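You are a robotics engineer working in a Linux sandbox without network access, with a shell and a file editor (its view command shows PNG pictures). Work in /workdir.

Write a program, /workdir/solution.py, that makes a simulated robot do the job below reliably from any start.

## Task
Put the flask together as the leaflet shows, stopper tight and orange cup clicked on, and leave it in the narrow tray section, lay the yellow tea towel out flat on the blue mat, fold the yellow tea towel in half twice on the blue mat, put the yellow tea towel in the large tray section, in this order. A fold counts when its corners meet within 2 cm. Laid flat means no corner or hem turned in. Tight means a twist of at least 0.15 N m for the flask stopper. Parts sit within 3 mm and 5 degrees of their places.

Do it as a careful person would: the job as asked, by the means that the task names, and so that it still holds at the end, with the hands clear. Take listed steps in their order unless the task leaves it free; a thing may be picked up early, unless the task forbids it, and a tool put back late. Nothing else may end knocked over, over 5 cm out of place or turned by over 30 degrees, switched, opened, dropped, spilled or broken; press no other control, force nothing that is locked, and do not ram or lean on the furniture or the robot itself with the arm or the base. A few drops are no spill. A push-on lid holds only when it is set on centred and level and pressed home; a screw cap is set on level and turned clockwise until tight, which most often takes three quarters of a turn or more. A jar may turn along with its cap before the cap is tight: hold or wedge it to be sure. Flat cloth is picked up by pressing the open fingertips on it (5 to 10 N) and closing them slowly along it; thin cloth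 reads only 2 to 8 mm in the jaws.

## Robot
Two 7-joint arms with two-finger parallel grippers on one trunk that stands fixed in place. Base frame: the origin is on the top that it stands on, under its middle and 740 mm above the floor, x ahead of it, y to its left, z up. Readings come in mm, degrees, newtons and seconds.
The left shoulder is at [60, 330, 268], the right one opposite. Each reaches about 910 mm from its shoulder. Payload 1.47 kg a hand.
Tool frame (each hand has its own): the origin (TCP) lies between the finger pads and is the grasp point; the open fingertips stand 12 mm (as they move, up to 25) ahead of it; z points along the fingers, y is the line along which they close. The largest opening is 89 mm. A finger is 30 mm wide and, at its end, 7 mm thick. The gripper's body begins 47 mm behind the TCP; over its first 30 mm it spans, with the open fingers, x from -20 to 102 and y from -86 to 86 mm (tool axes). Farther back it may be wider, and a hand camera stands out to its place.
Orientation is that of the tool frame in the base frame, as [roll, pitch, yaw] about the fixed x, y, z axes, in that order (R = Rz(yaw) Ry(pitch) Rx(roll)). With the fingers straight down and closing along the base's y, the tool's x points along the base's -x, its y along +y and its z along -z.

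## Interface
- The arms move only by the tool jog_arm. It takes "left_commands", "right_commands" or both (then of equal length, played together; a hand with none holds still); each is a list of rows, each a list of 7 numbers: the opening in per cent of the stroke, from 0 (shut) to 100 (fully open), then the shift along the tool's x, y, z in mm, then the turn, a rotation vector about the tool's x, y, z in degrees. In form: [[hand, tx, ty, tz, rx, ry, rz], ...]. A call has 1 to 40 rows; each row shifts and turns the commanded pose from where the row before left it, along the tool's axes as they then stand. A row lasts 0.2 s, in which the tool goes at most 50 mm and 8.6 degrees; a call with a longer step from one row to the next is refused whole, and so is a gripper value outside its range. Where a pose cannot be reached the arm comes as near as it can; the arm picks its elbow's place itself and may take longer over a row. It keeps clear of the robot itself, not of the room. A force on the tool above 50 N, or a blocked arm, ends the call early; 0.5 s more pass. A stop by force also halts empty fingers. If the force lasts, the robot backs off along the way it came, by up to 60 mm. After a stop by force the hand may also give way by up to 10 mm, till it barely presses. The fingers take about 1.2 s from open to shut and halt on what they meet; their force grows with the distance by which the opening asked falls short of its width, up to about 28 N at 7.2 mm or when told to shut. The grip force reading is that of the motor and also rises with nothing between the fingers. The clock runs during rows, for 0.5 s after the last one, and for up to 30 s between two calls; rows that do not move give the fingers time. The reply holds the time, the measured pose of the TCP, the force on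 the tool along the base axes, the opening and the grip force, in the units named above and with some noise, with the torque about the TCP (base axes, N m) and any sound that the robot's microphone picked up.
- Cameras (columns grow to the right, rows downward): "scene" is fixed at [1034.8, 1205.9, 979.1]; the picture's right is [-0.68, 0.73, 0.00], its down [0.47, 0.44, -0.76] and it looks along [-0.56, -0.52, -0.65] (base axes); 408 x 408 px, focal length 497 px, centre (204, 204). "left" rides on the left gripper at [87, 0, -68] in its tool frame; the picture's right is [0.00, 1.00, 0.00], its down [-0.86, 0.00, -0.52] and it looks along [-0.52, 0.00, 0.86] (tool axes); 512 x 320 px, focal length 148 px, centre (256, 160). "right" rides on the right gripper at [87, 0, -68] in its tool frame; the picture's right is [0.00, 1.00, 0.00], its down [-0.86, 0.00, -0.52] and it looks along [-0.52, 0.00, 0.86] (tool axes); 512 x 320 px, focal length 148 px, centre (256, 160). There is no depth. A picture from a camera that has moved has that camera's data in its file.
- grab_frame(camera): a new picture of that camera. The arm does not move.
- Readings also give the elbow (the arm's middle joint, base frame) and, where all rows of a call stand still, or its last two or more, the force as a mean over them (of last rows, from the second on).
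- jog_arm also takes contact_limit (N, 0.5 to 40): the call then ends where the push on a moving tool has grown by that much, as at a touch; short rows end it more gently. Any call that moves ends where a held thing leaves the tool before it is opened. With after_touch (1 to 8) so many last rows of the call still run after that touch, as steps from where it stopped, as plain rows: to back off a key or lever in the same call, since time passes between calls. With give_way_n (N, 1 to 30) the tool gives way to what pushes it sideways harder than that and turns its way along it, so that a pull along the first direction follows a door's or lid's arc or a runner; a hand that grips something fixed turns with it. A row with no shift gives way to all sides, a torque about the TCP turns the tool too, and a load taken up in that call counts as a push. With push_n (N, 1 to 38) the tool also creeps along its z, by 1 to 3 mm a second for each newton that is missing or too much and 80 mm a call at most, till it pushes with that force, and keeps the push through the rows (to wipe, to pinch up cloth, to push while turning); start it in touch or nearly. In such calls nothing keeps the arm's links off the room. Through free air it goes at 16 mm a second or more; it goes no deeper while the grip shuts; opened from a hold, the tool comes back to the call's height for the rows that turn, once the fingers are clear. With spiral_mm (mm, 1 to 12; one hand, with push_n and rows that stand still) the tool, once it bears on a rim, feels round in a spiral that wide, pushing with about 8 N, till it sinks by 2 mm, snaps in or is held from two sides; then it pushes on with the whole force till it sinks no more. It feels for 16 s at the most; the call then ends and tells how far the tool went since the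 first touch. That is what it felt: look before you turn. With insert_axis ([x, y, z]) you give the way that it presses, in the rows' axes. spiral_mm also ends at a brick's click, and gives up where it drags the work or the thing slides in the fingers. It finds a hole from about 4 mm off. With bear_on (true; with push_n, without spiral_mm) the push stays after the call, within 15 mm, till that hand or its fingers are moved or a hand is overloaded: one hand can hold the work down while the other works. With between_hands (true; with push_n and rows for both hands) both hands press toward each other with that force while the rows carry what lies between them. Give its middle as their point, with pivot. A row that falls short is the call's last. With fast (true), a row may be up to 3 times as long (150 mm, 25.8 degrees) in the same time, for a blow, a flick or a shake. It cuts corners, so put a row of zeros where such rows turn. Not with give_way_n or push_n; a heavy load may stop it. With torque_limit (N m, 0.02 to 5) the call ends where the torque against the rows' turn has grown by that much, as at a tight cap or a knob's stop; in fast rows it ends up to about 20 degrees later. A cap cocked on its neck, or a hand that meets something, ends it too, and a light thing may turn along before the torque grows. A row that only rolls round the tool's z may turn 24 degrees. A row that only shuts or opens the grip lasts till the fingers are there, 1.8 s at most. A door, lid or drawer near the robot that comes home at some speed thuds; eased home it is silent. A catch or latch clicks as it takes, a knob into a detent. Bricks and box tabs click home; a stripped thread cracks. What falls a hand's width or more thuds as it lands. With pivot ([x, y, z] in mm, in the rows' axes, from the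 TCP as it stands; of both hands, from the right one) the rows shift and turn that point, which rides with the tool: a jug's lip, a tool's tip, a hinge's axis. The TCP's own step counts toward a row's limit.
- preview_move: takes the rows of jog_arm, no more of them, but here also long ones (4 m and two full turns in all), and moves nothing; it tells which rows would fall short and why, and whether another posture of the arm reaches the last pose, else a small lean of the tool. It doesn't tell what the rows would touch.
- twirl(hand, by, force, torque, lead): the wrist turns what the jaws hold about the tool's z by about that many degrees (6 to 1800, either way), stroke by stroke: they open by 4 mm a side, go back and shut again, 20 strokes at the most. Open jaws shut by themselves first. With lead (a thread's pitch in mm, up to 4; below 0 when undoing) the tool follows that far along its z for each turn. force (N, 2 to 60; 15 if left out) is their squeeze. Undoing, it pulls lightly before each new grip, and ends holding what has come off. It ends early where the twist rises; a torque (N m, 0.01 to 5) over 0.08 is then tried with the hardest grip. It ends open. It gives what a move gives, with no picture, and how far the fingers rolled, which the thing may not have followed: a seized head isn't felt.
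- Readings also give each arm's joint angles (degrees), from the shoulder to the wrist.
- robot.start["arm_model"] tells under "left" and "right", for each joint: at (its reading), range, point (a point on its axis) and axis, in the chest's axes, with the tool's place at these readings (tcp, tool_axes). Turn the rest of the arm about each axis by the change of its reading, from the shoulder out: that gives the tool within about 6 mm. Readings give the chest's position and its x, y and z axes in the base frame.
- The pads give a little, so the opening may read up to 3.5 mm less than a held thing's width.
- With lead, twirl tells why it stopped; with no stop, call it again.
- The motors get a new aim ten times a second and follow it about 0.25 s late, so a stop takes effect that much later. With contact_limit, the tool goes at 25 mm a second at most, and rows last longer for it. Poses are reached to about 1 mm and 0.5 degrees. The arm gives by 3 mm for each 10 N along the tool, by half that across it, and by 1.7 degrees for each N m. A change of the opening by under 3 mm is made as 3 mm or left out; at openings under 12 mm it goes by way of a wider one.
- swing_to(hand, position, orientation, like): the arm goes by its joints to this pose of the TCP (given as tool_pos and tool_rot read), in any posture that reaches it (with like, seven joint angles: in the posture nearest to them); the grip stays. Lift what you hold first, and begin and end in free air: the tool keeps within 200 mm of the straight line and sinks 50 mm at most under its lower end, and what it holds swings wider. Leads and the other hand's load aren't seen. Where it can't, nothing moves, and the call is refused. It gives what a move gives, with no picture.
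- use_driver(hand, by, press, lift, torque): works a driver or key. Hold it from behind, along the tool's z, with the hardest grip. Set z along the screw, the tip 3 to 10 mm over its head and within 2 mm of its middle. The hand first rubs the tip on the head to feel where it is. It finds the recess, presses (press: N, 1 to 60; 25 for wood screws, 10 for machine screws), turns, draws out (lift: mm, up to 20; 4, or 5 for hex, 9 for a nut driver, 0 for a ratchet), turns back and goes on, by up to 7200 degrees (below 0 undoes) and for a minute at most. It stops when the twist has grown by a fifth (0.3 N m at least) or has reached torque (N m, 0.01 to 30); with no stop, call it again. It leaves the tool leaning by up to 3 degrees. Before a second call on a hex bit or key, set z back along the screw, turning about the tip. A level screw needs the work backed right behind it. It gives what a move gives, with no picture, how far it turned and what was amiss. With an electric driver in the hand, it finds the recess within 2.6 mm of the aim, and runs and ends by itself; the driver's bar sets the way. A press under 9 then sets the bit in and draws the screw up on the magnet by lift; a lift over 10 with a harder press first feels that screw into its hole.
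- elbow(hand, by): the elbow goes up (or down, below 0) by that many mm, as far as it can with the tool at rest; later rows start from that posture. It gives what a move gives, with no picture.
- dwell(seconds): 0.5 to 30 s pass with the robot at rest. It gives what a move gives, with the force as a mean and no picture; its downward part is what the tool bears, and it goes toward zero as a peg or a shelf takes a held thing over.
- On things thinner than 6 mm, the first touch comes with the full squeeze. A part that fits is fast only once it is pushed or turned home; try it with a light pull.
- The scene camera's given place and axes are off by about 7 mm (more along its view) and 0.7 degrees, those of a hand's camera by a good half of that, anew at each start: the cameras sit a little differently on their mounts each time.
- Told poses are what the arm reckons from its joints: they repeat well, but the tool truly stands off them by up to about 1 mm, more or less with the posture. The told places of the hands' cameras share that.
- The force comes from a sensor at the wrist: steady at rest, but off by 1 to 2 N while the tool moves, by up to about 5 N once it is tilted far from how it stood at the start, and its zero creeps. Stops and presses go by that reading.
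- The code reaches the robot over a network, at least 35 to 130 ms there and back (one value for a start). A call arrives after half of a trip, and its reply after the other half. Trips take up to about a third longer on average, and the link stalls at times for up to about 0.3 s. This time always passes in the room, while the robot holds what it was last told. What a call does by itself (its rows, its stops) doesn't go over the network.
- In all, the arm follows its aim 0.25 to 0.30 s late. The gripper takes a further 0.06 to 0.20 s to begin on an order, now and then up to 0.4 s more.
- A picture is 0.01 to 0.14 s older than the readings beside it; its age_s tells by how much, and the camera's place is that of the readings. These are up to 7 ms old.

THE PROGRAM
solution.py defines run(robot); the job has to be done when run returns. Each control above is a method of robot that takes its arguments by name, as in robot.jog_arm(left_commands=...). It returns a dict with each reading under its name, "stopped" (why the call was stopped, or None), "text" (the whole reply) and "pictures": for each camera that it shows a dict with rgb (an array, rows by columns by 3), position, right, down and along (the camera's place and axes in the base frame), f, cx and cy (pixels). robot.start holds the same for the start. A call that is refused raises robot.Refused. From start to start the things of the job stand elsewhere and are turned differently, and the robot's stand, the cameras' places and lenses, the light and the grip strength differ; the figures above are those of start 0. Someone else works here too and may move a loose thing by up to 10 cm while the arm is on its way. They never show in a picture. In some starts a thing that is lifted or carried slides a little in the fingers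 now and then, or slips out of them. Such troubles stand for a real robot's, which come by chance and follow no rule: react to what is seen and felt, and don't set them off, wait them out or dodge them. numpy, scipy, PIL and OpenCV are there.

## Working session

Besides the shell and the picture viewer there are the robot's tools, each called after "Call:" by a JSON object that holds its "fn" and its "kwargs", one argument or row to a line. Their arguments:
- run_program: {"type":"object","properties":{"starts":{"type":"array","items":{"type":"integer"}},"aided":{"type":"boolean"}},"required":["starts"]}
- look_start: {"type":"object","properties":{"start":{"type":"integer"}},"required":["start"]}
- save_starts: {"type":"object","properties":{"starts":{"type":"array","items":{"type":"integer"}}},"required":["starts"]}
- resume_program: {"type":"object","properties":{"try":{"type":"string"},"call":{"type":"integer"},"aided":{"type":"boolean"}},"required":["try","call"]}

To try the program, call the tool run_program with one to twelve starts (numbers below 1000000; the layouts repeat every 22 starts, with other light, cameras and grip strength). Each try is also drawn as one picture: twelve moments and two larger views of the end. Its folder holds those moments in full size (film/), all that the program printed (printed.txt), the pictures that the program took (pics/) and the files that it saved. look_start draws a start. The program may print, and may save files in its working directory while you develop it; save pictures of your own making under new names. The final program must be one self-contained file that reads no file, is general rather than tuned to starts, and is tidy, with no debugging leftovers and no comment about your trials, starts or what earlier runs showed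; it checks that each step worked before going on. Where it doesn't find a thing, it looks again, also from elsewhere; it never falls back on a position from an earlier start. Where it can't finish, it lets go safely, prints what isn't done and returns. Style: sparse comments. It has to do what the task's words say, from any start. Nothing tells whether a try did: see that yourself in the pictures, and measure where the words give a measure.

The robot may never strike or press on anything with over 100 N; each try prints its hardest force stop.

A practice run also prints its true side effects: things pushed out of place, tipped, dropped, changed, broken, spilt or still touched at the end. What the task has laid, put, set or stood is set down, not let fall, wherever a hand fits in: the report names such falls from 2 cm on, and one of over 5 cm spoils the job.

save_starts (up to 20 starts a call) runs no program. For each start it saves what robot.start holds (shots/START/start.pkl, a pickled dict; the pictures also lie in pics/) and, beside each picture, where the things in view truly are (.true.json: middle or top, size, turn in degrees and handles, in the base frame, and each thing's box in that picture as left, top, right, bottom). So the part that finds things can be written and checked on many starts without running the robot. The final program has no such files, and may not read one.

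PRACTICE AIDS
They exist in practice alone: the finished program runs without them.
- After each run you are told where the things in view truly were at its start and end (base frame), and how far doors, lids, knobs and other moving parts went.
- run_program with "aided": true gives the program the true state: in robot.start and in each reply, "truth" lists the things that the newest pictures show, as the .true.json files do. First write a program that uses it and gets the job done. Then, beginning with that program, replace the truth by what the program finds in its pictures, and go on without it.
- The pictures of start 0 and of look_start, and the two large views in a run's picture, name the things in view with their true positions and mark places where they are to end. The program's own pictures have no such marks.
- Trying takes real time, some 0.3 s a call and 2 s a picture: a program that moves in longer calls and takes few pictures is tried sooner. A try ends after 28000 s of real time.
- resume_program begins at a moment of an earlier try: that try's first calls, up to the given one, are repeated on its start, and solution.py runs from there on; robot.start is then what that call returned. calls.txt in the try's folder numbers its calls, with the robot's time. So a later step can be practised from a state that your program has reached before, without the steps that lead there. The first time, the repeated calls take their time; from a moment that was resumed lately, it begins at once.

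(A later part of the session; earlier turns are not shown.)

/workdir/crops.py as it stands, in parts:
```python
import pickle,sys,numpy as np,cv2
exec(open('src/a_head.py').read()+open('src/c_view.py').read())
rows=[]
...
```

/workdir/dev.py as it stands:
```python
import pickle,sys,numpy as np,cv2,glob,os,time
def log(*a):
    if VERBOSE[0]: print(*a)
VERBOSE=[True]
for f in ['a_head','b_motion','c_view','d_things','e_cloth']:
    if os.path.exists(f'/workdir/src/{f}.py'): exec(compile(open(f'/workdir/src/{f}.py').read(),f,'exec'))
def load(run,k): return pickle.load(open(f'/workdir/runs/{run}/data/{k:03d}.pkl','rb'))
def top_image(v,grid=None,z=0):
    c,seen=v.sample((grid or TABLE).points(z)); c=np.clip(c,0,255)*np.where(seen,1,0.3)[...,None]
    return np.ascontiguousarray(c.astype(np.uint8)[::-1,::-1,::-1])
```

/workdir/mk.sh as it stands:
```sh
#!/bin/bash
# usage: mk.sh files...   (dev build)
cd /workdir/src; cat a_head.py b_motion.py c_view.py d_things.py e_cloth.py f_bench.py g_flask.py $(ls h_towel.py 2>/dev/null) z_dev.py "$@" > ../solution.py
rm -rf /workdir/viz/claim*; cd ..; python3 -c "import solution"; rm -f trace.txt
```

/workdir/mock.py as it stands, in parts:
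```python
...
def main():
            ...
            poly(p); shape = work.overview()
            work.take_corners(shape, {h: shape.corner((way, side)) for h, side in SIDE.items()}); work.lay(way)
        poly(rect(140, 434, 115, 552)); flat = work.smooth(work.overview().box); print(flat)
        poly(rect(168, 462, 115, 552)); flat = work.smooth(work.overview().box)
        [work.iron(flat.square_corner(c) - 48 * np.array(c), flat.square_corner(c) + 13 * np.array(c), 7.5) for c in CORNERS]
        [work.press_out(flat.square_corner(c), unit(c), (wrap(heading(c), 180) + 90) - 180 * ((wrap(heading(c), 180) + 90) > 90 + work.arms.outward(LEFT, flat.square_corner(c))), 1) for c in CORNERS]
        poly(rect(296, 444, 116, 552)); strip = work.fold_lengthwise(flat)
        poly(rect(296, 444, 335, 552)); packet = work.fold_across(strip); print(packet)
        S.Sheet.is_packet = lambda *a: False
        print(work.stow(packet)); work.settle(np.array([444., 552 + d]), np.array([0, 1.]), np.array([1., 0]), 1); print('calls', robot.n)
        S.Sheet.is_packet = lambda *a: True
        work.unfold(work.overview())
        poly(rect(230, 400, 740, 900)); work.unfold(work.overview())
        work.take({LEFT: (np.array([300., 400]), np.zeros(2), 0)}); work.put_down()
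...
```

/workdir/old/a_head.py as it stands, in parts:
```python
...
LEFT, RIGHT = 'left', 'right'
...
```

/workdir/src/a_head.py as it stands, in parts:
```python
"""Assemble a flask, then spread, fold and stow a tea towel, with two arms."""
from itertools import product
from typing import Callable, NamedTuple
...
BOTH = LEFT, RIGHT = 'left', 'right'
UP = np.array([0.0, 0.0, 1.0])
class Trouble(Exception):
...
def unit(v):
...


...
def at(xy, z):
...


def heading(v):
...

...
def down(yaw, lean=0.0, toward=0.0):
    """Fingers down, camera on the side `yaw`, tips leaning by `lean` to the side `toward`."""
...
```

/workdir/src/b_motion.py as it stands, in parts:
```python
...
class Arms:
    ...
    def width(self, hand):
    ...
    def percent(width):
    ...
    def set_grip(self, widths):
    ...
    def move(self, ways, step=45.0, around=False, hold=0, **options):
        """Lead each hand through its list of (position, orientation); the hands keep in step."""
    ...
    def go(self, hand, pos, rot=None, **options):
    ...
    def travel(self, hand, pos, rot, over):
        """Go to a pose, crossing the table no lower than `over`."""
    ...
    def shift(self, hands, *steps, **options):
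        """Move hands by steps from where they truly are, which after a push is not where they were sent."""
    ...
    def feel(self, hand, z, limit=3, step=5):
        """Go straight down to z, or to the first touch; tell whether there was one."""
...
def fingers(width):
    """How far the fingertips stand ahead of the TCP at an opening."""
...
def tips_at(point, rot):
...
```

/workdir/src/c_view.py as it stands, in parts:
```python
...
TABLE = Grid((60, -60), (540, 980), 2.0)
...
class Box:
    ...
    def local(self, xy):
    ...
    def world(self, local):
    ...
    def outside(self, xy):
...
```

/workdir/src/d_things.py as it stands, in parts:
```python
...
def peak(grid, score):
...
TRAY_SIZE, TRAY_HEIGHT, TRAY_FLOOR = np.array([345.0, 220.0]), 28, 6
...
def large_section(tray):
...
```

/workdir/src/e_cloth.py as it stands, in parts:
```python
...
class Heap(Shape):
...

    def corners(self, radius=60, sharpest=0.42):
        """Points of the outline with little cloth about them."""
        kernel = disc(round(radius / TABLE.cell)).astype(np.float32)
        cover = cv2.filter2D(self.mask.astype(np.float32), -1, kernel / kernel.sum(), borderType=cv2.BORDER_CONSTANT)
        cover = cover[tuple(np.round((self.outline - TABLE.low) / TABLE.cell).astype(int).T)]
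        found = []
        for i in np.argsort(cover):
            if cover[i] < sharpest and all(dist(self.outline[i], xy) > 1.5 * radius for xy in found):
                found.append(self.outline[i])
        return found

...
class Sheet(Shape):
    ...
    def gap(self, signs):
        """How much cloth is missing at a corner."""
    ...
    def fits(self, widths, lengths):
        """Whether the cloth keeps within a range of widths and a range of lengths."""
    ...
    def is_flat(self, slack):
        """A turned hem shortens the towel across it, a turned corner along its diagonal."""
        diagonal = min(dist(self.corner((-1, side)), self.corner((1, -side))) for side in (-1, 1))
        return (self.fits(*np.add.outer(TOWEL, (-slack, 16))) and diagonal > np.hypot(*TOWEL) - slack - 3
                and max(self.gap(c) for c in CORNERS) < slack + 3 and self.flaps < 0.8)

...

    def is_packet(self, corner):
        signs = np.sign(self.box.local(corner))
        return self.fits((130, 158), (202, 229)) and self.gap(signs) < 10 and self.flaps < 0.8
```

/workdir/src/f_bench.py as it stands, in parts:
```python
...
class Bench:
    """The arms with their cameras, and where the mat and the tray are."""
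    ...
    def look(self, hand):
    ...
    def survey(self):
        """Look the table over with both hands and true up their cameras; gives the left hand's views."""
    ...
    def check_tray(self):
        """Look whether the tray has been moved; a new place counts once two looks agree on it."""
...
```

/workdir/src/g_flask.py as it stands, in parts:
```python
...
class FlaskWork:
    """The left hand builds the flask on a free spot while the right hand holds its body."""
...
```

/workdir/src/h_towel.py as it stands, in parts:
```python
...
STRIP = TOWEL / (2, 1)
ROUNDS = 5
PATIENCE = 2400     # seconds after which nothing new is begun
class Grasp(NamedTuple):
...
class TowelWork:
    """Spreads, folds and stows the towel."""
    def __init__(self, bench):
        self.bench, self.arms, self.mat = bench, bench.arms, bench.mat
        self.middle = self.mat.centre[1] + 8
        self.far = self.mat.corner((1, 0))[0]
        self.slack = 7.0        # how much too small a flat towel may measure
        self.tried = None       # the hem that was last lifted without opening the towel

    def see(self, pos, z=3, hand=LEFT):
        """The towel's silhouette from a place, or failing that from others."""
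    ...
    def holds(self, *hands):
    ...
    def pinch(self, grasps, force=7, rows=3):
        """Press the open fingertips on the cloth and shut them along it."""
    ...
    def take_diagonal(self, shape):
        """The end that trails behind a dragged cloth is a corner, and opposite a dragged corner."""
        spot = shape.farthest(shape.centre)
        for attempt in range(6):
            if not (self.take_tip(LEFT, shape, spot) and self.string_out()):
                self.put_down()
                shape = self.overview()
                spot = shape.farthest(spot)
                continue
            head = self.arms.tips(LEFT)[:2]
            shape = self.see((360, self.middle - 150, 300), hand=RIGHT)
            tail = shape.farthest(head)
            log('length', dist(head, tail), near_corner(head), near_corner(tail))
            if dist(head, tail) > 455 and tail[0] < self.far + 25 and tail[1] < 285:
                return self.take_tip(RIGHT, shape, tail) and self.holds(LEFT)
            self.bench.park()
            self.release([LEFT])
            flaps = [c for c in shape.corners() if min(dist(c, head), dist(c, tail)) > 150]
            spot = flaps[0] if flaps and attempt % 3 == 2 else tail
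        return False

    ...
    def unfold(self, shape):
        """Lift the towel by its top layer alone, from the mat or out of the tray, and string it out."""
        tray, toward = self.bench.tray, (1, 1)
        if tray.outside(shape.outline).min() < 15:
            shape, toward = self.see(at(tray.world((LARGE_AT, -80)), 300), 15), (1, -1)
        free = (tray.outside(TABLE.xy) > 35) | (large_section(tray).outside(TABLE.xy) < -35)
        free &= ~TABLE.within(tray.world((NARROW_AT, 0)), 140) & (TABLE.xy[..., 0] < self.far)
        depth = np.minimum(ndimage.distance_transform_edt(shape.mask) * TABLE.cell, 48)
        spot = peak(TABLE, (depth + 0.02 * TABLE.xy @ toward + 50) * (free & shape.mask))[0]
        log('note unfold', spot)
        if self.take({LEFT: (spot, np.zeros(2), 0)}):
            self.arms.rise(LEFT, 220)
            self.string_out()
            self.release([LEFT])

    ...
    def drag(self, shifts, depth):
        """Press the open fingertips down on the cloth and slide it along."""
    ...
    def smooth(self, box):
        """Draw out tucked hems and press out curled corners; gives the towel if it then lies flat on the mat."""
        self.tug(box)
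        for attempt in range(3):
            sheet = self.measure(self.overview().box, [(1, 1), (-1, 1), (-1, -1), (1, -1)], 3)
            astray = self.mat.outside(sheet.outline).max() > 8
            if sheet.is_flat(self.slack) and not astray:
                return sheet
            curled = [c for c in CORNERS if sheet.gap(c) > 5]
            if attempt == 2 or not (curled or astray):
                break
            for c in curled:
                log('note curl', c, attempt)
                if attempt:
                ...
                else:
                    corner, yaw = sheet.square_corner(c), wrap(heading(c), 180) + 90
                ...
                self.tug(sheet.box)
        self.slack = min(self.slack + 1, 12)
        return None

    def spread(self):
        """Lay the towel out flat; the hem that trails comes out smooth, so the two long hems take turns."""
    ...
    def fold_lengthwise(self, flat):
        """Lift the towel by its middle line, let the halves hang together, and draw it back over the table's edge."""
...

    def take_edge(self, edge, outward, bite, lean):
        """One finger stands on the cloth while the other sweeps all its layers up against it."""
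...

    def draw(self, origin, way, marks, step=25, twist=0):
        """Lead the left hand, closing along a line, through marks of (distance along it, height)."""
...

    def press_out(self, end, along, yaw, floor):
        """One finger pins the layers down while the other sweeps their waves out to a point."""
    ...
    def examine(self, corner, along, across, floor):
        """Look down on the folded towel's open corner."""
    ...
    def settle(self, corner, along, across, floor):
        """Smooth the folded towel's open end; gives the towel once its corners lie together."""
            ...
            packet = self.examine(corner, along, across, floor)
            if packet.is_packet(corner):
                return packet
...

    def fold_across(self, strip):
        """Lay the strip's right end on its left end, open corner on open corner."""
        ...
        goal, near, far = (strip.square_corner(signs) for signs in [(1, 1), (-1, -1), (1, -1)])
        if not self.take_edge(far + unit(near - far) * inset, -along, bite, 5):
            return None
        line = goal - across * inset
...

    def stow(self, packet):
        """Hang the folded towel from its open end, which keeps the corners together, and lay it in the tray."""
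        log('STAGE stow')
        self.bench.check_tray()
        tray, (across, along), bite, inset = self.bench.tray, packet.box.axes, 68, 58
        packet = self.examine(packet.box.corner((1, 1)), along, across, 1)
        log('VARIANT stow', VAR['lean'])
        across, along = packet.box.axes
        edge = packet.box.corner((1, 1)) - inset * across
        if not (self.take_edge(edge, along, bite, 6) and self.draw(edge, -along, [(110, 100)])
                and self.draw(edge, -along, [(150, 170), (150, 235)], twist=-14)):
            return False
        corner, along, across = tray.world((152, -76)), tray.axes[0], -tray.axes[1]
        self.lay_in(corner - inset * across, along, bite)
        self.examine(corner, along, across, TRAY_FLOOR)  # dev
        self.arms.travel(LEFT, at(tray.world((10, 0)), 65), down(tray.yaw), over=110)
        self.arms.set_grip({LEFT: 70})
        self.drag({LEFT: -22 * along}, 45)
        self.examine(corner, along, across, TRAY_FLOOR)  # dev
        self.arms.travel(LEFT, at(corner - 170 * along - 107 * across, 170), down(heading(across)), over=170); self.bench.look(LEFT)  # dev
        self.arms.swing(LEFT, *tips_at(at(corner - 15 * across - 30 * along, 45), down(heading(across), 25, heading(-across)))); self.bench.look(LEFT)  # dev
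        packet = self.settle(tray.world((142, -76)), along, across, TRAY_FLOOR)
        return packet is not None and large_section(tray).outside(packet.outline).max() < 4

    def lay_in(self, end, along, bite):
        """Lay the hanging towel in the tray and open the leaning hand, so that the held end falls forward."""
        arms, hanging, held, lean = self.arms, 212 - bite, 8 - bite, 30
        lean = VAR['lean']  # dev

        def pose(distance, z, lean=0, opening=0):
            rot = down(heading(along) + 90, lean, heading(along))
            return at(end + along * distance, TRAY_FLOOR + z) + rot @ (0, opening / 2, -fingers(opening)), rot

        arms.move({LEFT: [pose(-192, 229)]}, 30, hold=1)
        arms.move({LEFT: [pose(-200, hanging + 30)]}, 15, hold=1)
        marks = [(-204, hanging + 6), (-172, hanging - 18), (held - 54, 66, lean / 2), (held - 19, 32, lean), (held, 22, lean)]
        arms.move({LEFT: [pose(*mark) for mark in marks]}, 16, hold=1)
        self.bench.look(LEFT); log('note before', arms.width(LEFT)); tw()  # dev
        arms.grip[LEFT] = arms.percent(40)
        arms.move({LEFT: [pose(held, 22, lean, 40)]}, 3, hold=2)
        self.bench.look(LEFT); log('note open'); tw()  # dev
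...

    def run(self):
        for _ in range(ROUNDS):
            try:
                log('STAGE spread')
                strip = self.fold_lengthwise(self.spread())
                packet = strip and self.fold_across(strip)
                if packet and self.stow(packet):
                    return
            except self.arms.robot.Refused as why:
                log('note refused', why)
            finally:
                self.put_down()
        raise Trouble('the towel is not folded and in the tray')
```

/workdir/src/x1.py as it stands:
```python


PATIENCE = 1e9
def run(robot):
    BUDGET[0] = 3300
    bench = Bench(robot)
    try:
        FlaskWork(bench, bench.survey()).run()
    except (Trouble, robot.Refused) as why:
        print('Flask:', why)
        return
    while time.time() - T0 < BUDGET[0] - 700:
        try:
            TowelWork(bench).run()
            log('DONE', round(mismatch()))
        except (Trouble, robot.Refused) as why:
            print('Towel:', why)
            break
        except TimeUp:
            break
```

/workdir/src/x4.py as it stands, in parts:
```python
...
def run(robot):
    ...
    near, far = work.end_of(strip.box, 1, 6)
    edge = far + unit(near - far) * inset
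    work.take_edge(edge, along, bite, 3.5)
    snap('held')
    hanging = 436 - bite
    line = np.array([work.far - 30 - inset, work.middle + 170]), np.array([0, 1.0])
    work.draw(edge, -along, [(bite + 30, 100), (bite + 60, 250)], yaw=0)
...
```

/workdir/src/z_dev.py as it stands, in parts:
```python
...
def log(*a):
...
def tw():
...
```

View /workdir/viz/m.png

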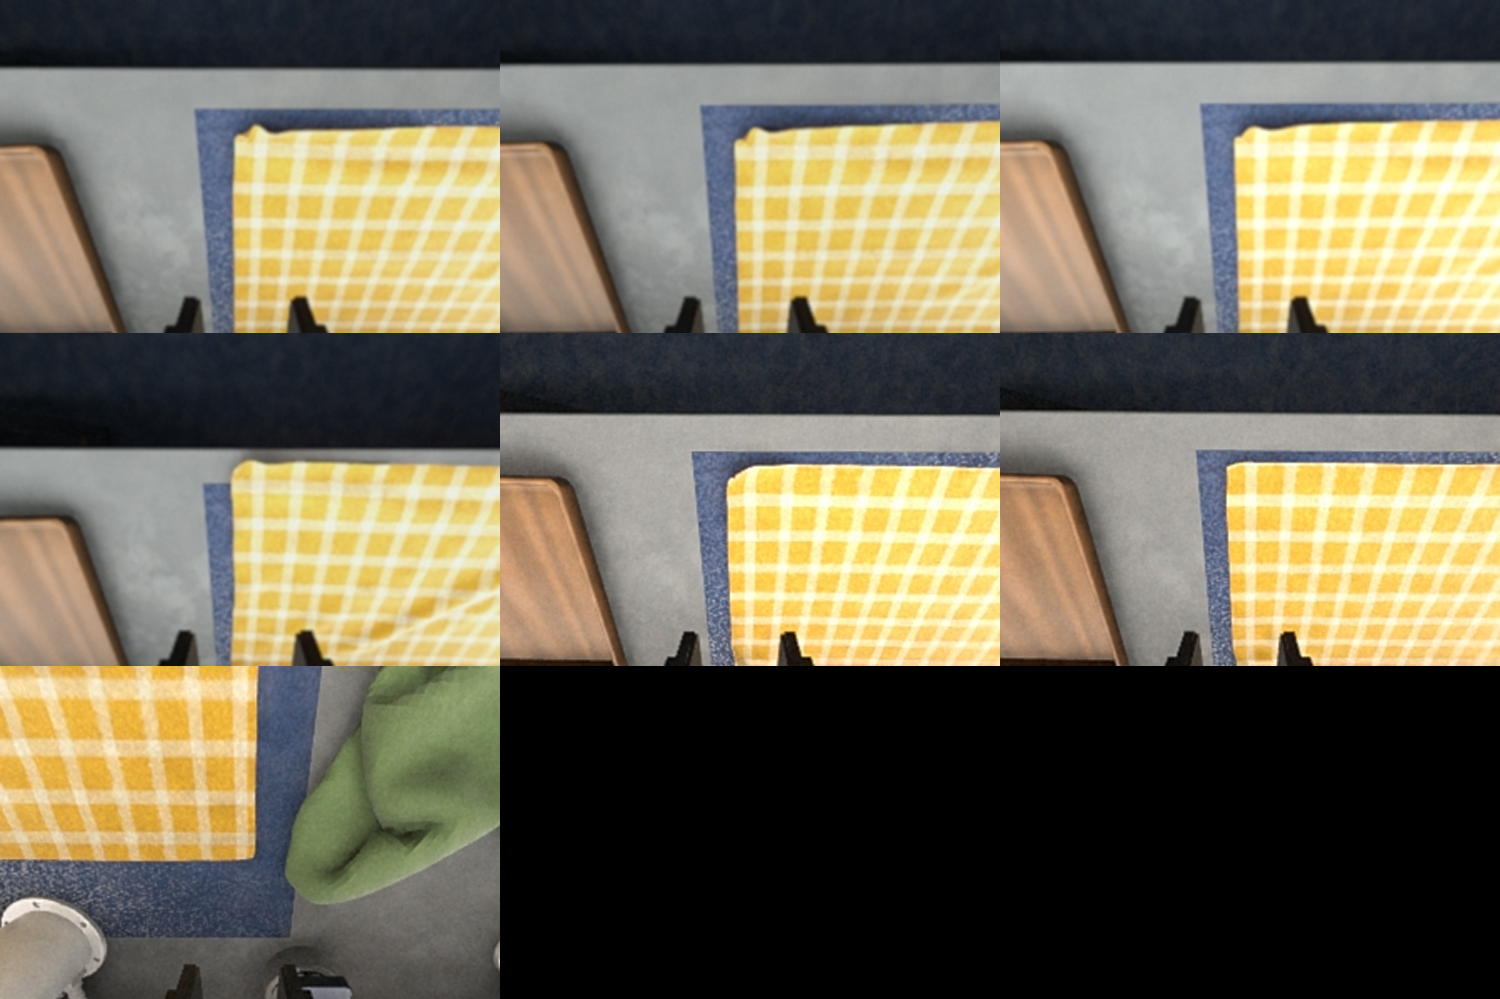

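```bash
cd /workdir && cp -r src old/src_ctx13 && python3 - <<'EOF'
import re
p='src/h_towel.py'; s=open(p).read()

# interior pinch to open a doubled towel
s=s.replace("""            spot = flaps[0] if flaps and attempt % 3 == 2 else tail
""","""            spot = tail
            if attempt % 3 == 2:    # layers that are always caught together never come apart
                spot = flaps[0] if flaps else shape.inner_spot(unit(tail - head), self.on_mat)
""")
s=s.replace("""        self.slack = 7.0        # how much too small a flat towel may measure
""","""        self.on_mat = self.mat.outside(TABLE.xy) < -15
        self.slack = 7.0        # how far a flat towel may measure off
""")
s=s.replace("""        depth = np.minimum(ndimage.distance_transform_edt(shape.mask) * TABLE.cell, 48)
        spot = peak(TABLE, (depth + 0.02 * TABLE.xy @ toward + 50) * (free & shape.mask))[0]
""","""        spot = shape.inner_spot(toward, free)
""")
s=s.replace("self.slack = min(self.slack + 1, 12)","self.slack = min(self.slack + 1.5, 13)")
s=s.replace("if packet.is_packet(corner):","if packet.is_packet(corner, self.slack):")

a=s.index("    def take_edge(");b=s.index("    def draw(")
s=s[:a]+'''    def take_edge(self, edge, outward, bite, lean, widths):
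        """One finger stands on the cloth while the other sweeps its layers up; a clean hold has one of these widths."""
        beyond = min(14, -self.mat.outside(edge) - 11)      # a pressed finger would jam on the mat's rim
        if beyond < 4:
            return False
        arms, openings, yaw = self.arms, (bite + beyond, 6), heading(outward) + 90
        start, shut = [tips_at(at(edge + outward * (opening / 2 - bite), 8), down(yaw, -lean, heading(outward)))
                       for opening in openings]
        for attempt in range(3):
            if attempt:
                self.bench.look(LEFT); tw()  # dev
                arms.grip[LEFT] = arms.percent(openings[0])
                arms.move({LEFT: [(start[0] + UP * 4, start[1]), (start[0] + UP * 50, start[1])]}, 7)
                self.press_out(edge + 4 * outward, outward, yaw, 1)
            arms.travel(LEFT, start[0] + UP * 50, start[1], over=110)
            if attempt: self.bench.look(LEFT); tw()  # dev
            self.pinch({LEFT: Grasp(start, openings[0], shut)}, 8, rows=6)
            if widths[0] < arms.width(LEFT) < widths[1]:
                break
        return self.holds(LEFT)

'''+s[b:]

s=s.replace("""        if not self.take_edge(far + unit(near - far) * inset, -along, bite, 5):
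""","""        edge = far + unit(near - far) * inset
        self.press_out(edge + 8 * across, -along, heading(across), 1)
        self.bench.look(LEFT); tw()  # dev
        if not self.take_edge(edge, -along, bite, 5, (4.2, 8.35)):
""")

a=s.index("    def stow(");b=s.index("    def run(")
s=s[:a]+'''    def stow(self, packet):
        """Hang the folded towel from its open end, which keeps the corners together, and lay it in the tray."""
        log('STAGE stow')
        self.bench.check_tray()
        (across, along), bite, inset = packet.box.axes, 68, 58
        packet = self.examine(packet.box.corner((1, 1)), along, across, 1)
        across, along = packet.box.axes
        edge = packet.box.corner((1, 1)) - inset * across
        if not (self.take_edge(edge, along, bite, 6, (4.6, 9.3)) and self.draw(edge, -along, [(110, 100)])
                and self.draw(edge, -along, [(150, 170), (150, 235)], twist=-14)):
            return False
        self.lay_over_rim(self.bench.tray.world((175, inset - 76)), 212 - bite)
        return self.draw_in()

    def lay_over_rim(self, rim, hanging):
        """Lay the hanging towel in the tray and open the leaning hand, so that the held end falls over the rim."""
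        arms, along, yaw = self.arms, self.bench.tray.axes[0], self.bench.tray.yaw

        def pose(distance, z, lean=0, opening=0):
            rot = down(yaw + 90, lean, yaw)
            return at(rim + along * distance, TRAY_FLOOR + z) + rot @ (0, opening / 2, -fingers(opening)), rot

        arms.move({LEFT: [pose(-136, 229)]}, 30, hold=1)
        arms.move({LEFT: [pose(-144, hanging + 30)]}, 15, hold=1)
        marks = [(-148, hanging + 6), (-116, hanging - 18), (-54, 76, 12.5), (-19, 48, 25), (0, 38, 25)]
        arms.move({LEFT: [pose(*mark) for mark in marks]}, 16, hold=1)
        self.bench.look(LEFT); log('note before', arms.width(LEFT)); tw()  # dev
        arms.grip[LEFT] = arms.percent(50)
        arms.move({LEFT: [pose(0, 38, 25, 50)]}, 5, hold=2)
        arms.move({LEFT: [pose(30, z, 25, 50) for z in (38, 90)]}, 10)

    def draw_in(self):
        """Drag the towel back over the rim by its fold, which combs its layers out straight."""
        arms, tray = self.arms, self.bench.tray
        corner, along, across = tray.world((145, -76)), tray.axes[0], -tray.axes[1]
        packet = self.see(at(tray.world((90, 0)), 200), 13)
        for _ in range(2):
            fold, side = np.percentile(tray.local(packet.outline)[:, 0], 10), tray.local(packet.centre)[1]
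            log('note fold', fold, side)
            if not (-95 < fold < 70 and abs(side) < 45):
                return False
            arms.travel(LEFT, at(tray.world((max(fold + 45, -25), side)), 65), down(tray.yaw), over=110)
            arms.set_grip({LEFT: 70})
            self.drag({LEFT: (-72 - fold, -side) @ tray.axes}, 45)
            self.examine(corner, along, across, TRAY_FLOOR)  # dev
            self.arms.travel(LEFT, at(corner - 170 * along - 107 * across, 170), down(heading(across)), over=170); self.bench.look(LEFT)  # dev
            packet = self.settle(corner, along, across, TRAY_FLOOR)
            if packet is None or large_section(tray).outside(packet.outline).max() < 4:
                return packet is not None
        return False

'''+s[b:]
open(p,'w').write(s)

p='src/e_cloth.py'; s=open(p).read()
s=s.replace('''    def corners(self, radius=60''','''    def inner_spot(self, toward, allowed):
        """A place to one side that lies so far inside the outline that a pinch there gets the top layer alone."""
        depth = np.minimum(ndimage.distance_transform_edt(self.mask) * TABLE.cell, 48)
        return peak(TABLE, (depth + 0.02 * TABLE.xy @ toward + 50) * (allowed & self.mask))[0]

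    def corners(self, radius=60''')
s=s.replace("< slack + 3 and self.flaps < 0.8)","< slack + 3 and self.flaps < 0.115 * slack)")
s=s.replace('''    def is_packet(self, corner):
        signs = np.sign(self.box.local(corner))
        return self.fits((130, 158), (202, 229)) and self.gap(signs) < 10 and self.flaps < 0.8''','''    def is_packet(self, corner, slack):
        signs = np.sign(self.box.local(corner))
        return self.fits((130, 159), (202, 228)) and self.gap(signs) < 10 and self.flaps < 0.115 * slack''')
open(p,'w').write(s)
EOF
sed -n 1,60p t_clear.py | head -40; grep -n "def see" -A14 src/h_towel.py
```

```text
from dev import *
import re
def load_chains():
    s = pickle.load(open('/workdir/shots/1/start.pkl', 'rb'))
    return {h: Chain(s['arm_model'][h], np.array(s['chest position'])) for h in (LEFT, RIGHT)}
C=load_chains()
def links(h,q):
    p,r,pts,ax=C[h].forward(np.array(q,float))
    z=r[:,2]
    wrist=pts[5]
    fl=p-z*172
    top=p-z*(172+97)
    fore0=wrist-ax[4]*np.sign(ax[4]@(wrist-pts[3]))*300
    return dict(upper=(pts[1],pts[2]),fore=(fore0,wrist),wr=(wrist,top),hand=(top,p-z*100))
def gap(ql,qr):
    a,b=links(LEFT,ql),links(RIGHT,qr)
    s=np.linspace(0,1,25)[:,None]
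    out={}
    for i,(u,v) in a.items():
        for j,(w,x) in b.items():
            out[i+'-'+j]=np.linalg.norm((u+(v-u)*s)[:,None]-(w+(x-w)*s),axis=2).min()
    return [(k,round(v)) for k,v in sorted(out.items(),key=lambda kv:kv[1])[:3]]
if __name__=='__main__':
    p,r,pts,ax=C[LEFT].forward(C[LEFT].inverse(np.array([400,330,100.]),down(0))); print(p,pts.round(),ax.round(2),C[LEFT].range.T)
    for run in ('016','017','021','022','023','024','025'):
        for l in open(f'runs/{run}_start2/trace.txt'):
            m=re.findall(r'q\[([^\]]*)\]',l)
            if len(m)==2:
                g=gap(*[eval(x) for x in m])
                if g[0][1]<116 or 'other arm' in l: print(run,l[2:9],g,'FAIL' if 'other arm' in l else '',re.findall(r'F\[[^\]]*\]',l)[0])
29:    def see(self, pos, z=3, hand=LEFT):
30-        """The towel's silhouette from a place, or failing that from others."""
31-        for shift in (0, 0, 0), (0, 200, 60), (0, -200, 120):
32-            try:
33-                self.arms.travel(hand, np.add(pos, shift, dtype=float), down(0), over=130)
34-                shape = Heap(self.bench.look(hand), self.mat, z)
35-                tw()
36-                log('box', shape.box.centre.round(), shape.box.size.round(), round(shape.box.yaw), round(shape.area / TOWEL.prod(), 3))
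37-                return shape
38-            except Trouble:
39-                continue
40-        raise Trouble('the towel is not in sight')
41-
42-    def overview(self):
43-        return self.see((345, self.middle, 330))
```

```bash
cd /workdir && python3 - <<'EOF'
p='src/h_towel.py'; s=open(p).read()
a=s.index("        for attempt in range(3):\n            if attempt:\n                self.bench.look(LEFT); tw()");b=s.index("            self.pinch({LEFT: Grasp(start, openings[0], shut)}, 8, rows=6)")
s=s[:a]+'''        arms.travel(LEFT, start[0] + UP * 50, start[1], over=110)
        for attempt in range(3):
            if attempt:
                self.bench.look(LEFT); log('note held'); tw()  # dev
                arms.grip[LEFT] = arms.percent(openings[0])
                arms.go(LEFT, start[0] - UP * 3, start[1], step=7, hold=2)
                self.bench.look(LEFT); log('note undone'); tw()  # dev
'''+s[b:]
s=s.replace("""        edge = far + unit(near - far) * inset
        self.press_out(edge + 8 * across, -along, heading(across), 1)
        self.bench.look(LEFT); tw()  # dev
        if not self.take_edge(edge, -along, bite, 5, (4.2, 8.35)):
""","""        if not self.take_edge(far + unit(near - far) * inset, -along, bite, 5, (4.2, 8.35)):
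""")
open(p,'w').write(s)

p='src/g_flask.py'; s=open(p).read()
open(p,'w').write(s)

p='src/f_bench.py'; s=open(p).read()
s+='''
    def let_go(self):
        """Set down whatever the left hand holds, open both hands and draw them back."""
        arms = self.arms
        if arms.grip[LEFT] == 0 and arms.width(LEFT) > 1:
            arms.feel(LEFT, 30, 4)
        for hand in BOTH:
            arms.set_grip({hand: min(arms.width(hand) + 30, 89)})
            arms.shift([hand], -80 * arms.rot(hand)[:, 2], UP * 100, step=25)
'''
open(p,'w').write(s)

open('src/r_main.py','w').write('''

def run(robot):
    bench = Bench(robot)
    undone = 'the flask is not together and in the tray, and the towel is not laid out, folded and stowed'
    try:
        FlaskWork(bench, bench.survey()).run()
        undone = 'the towel is not folded and in the tray'
        TowelWork(bench).run()
    except (Trouble, robot.Refused) as why:
        print(f'Not finished: {undone} ({why}).')
        with suppress(robot.Refused):
            bench.let_go()
''')
p='src/a_head.py'; s=open(p).read()
s=s.replace("from itertools import product","from contextlib import suppress\nfrom itertools import product")
open(p,'w').write(s)
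p='src/h_towel.py'; s=open(p).read()
s=s.replace("raise Trouble('the towel is not folded and in the tray')","raise Trouble('its corners do not stay together')")
open(p,'w').write(s)
EOF
sed -i 's/S.Sheet.is_packet = lambda \*a: False/S.Sheet.is_packet = lambda *a: False; lor = work.lay_over_rim; work.lay_over_rim = lambda *a: (lor(*a), poly(rect(294, 505, 745, 890)))/' mock.py
sed -i '/^VAR = /d' src/z_dev.py
./mk.sh x1.py && python3 mock.py ft; rm -f trace.txt; grep -n VAR src/*.py | grep -v '^src/x'
```

```text
mat 327
calls 128
True
True
  unreachable 5 ('left', array([166., 545.,  33.])) ('left', array([133., 559.,  33.])) ['lay']
  unreachable 1 ('left', array([114., 562.,  45.])) ('left', array([114., 562.,  45.])) ['lay', 'release', 'shift']
  unreachable 5 ('left', array([166., 545.,  33.])) ('left', array([133., 559.,  33.])) ['lay']
  unreachable 1 ('left', array([114., 562.,  45.])) ('left', array([114., 562.,  45.])) ['lay', 'release', 'shift']
  unreachable 5 ('left', array([166., 545.,  33.])) ('left', array([133., 559.,  33.])) ['lay']
  unreachable 1 ('left', array([114., 562.,  45.])) ('left', array([114., 562.,  45.])) ['lay', 'release', 'shift']
<solution.Sheet object at 0x7f5d5c50be00>
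STAGE fold1
STAGE fold2
<solution.Sheet object at 0x7f5d6d8b22c0>
STAGE stow
False
calls 523
note unfold [411.00088417 790.96      ]
note unfold [353.04 786.96]
mat 277
calls 128
True
True
<solution.Sheet object at 0x7f5d75485e10>
STAGE fold1
STAGE fold2
<solution.Sheet object at 0x7f5d5b266f10>
STAGE stow
  unreachable 2 ('left', array([386., 392., 125.])) ('left', array([386., 392., 125.])) ['stow', 'draw']
False
calls 523
note unfold [411.00087451 740.96      ]
note unfold [353.04 736.96]
src/z_dev.py:79:            log('VARIANT', n, time.strftime('%H:%M:%S'))
```

```bash
cd /workdir && python3 - <<'EOF'
p='src/h_towel.py'; s=open(p).read()
a=s.index("    def run(self):")
s=s[:a]+'''    def run(self):
        for _ in range(ROUNDS):
            why = 'its corners do not stay together'
            try:
                log('STAGE spread')
                strip = self.fold_lengthwise(self.spread())
                packet = strip and self.fold_across(strip)
                if packet and self.stow(packet):
                    return
            except (Trouble, self.arms.robot.Refused) as trouble:
                why = str(trouble)
                log('note refused', why)
        raise Trouble(why)
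'''
s=s.replace("ROUNDS = 5","ROUNDS = 8")
open(p,'w').write(s)
EOF
./mk.sh x1.py && python3 mock.py t | tail -4; rm -f trace.txt
```

```text
False
calls 396
note unfold [411.00087451 740.96      ]
note unfold [353.04 736.96]
```

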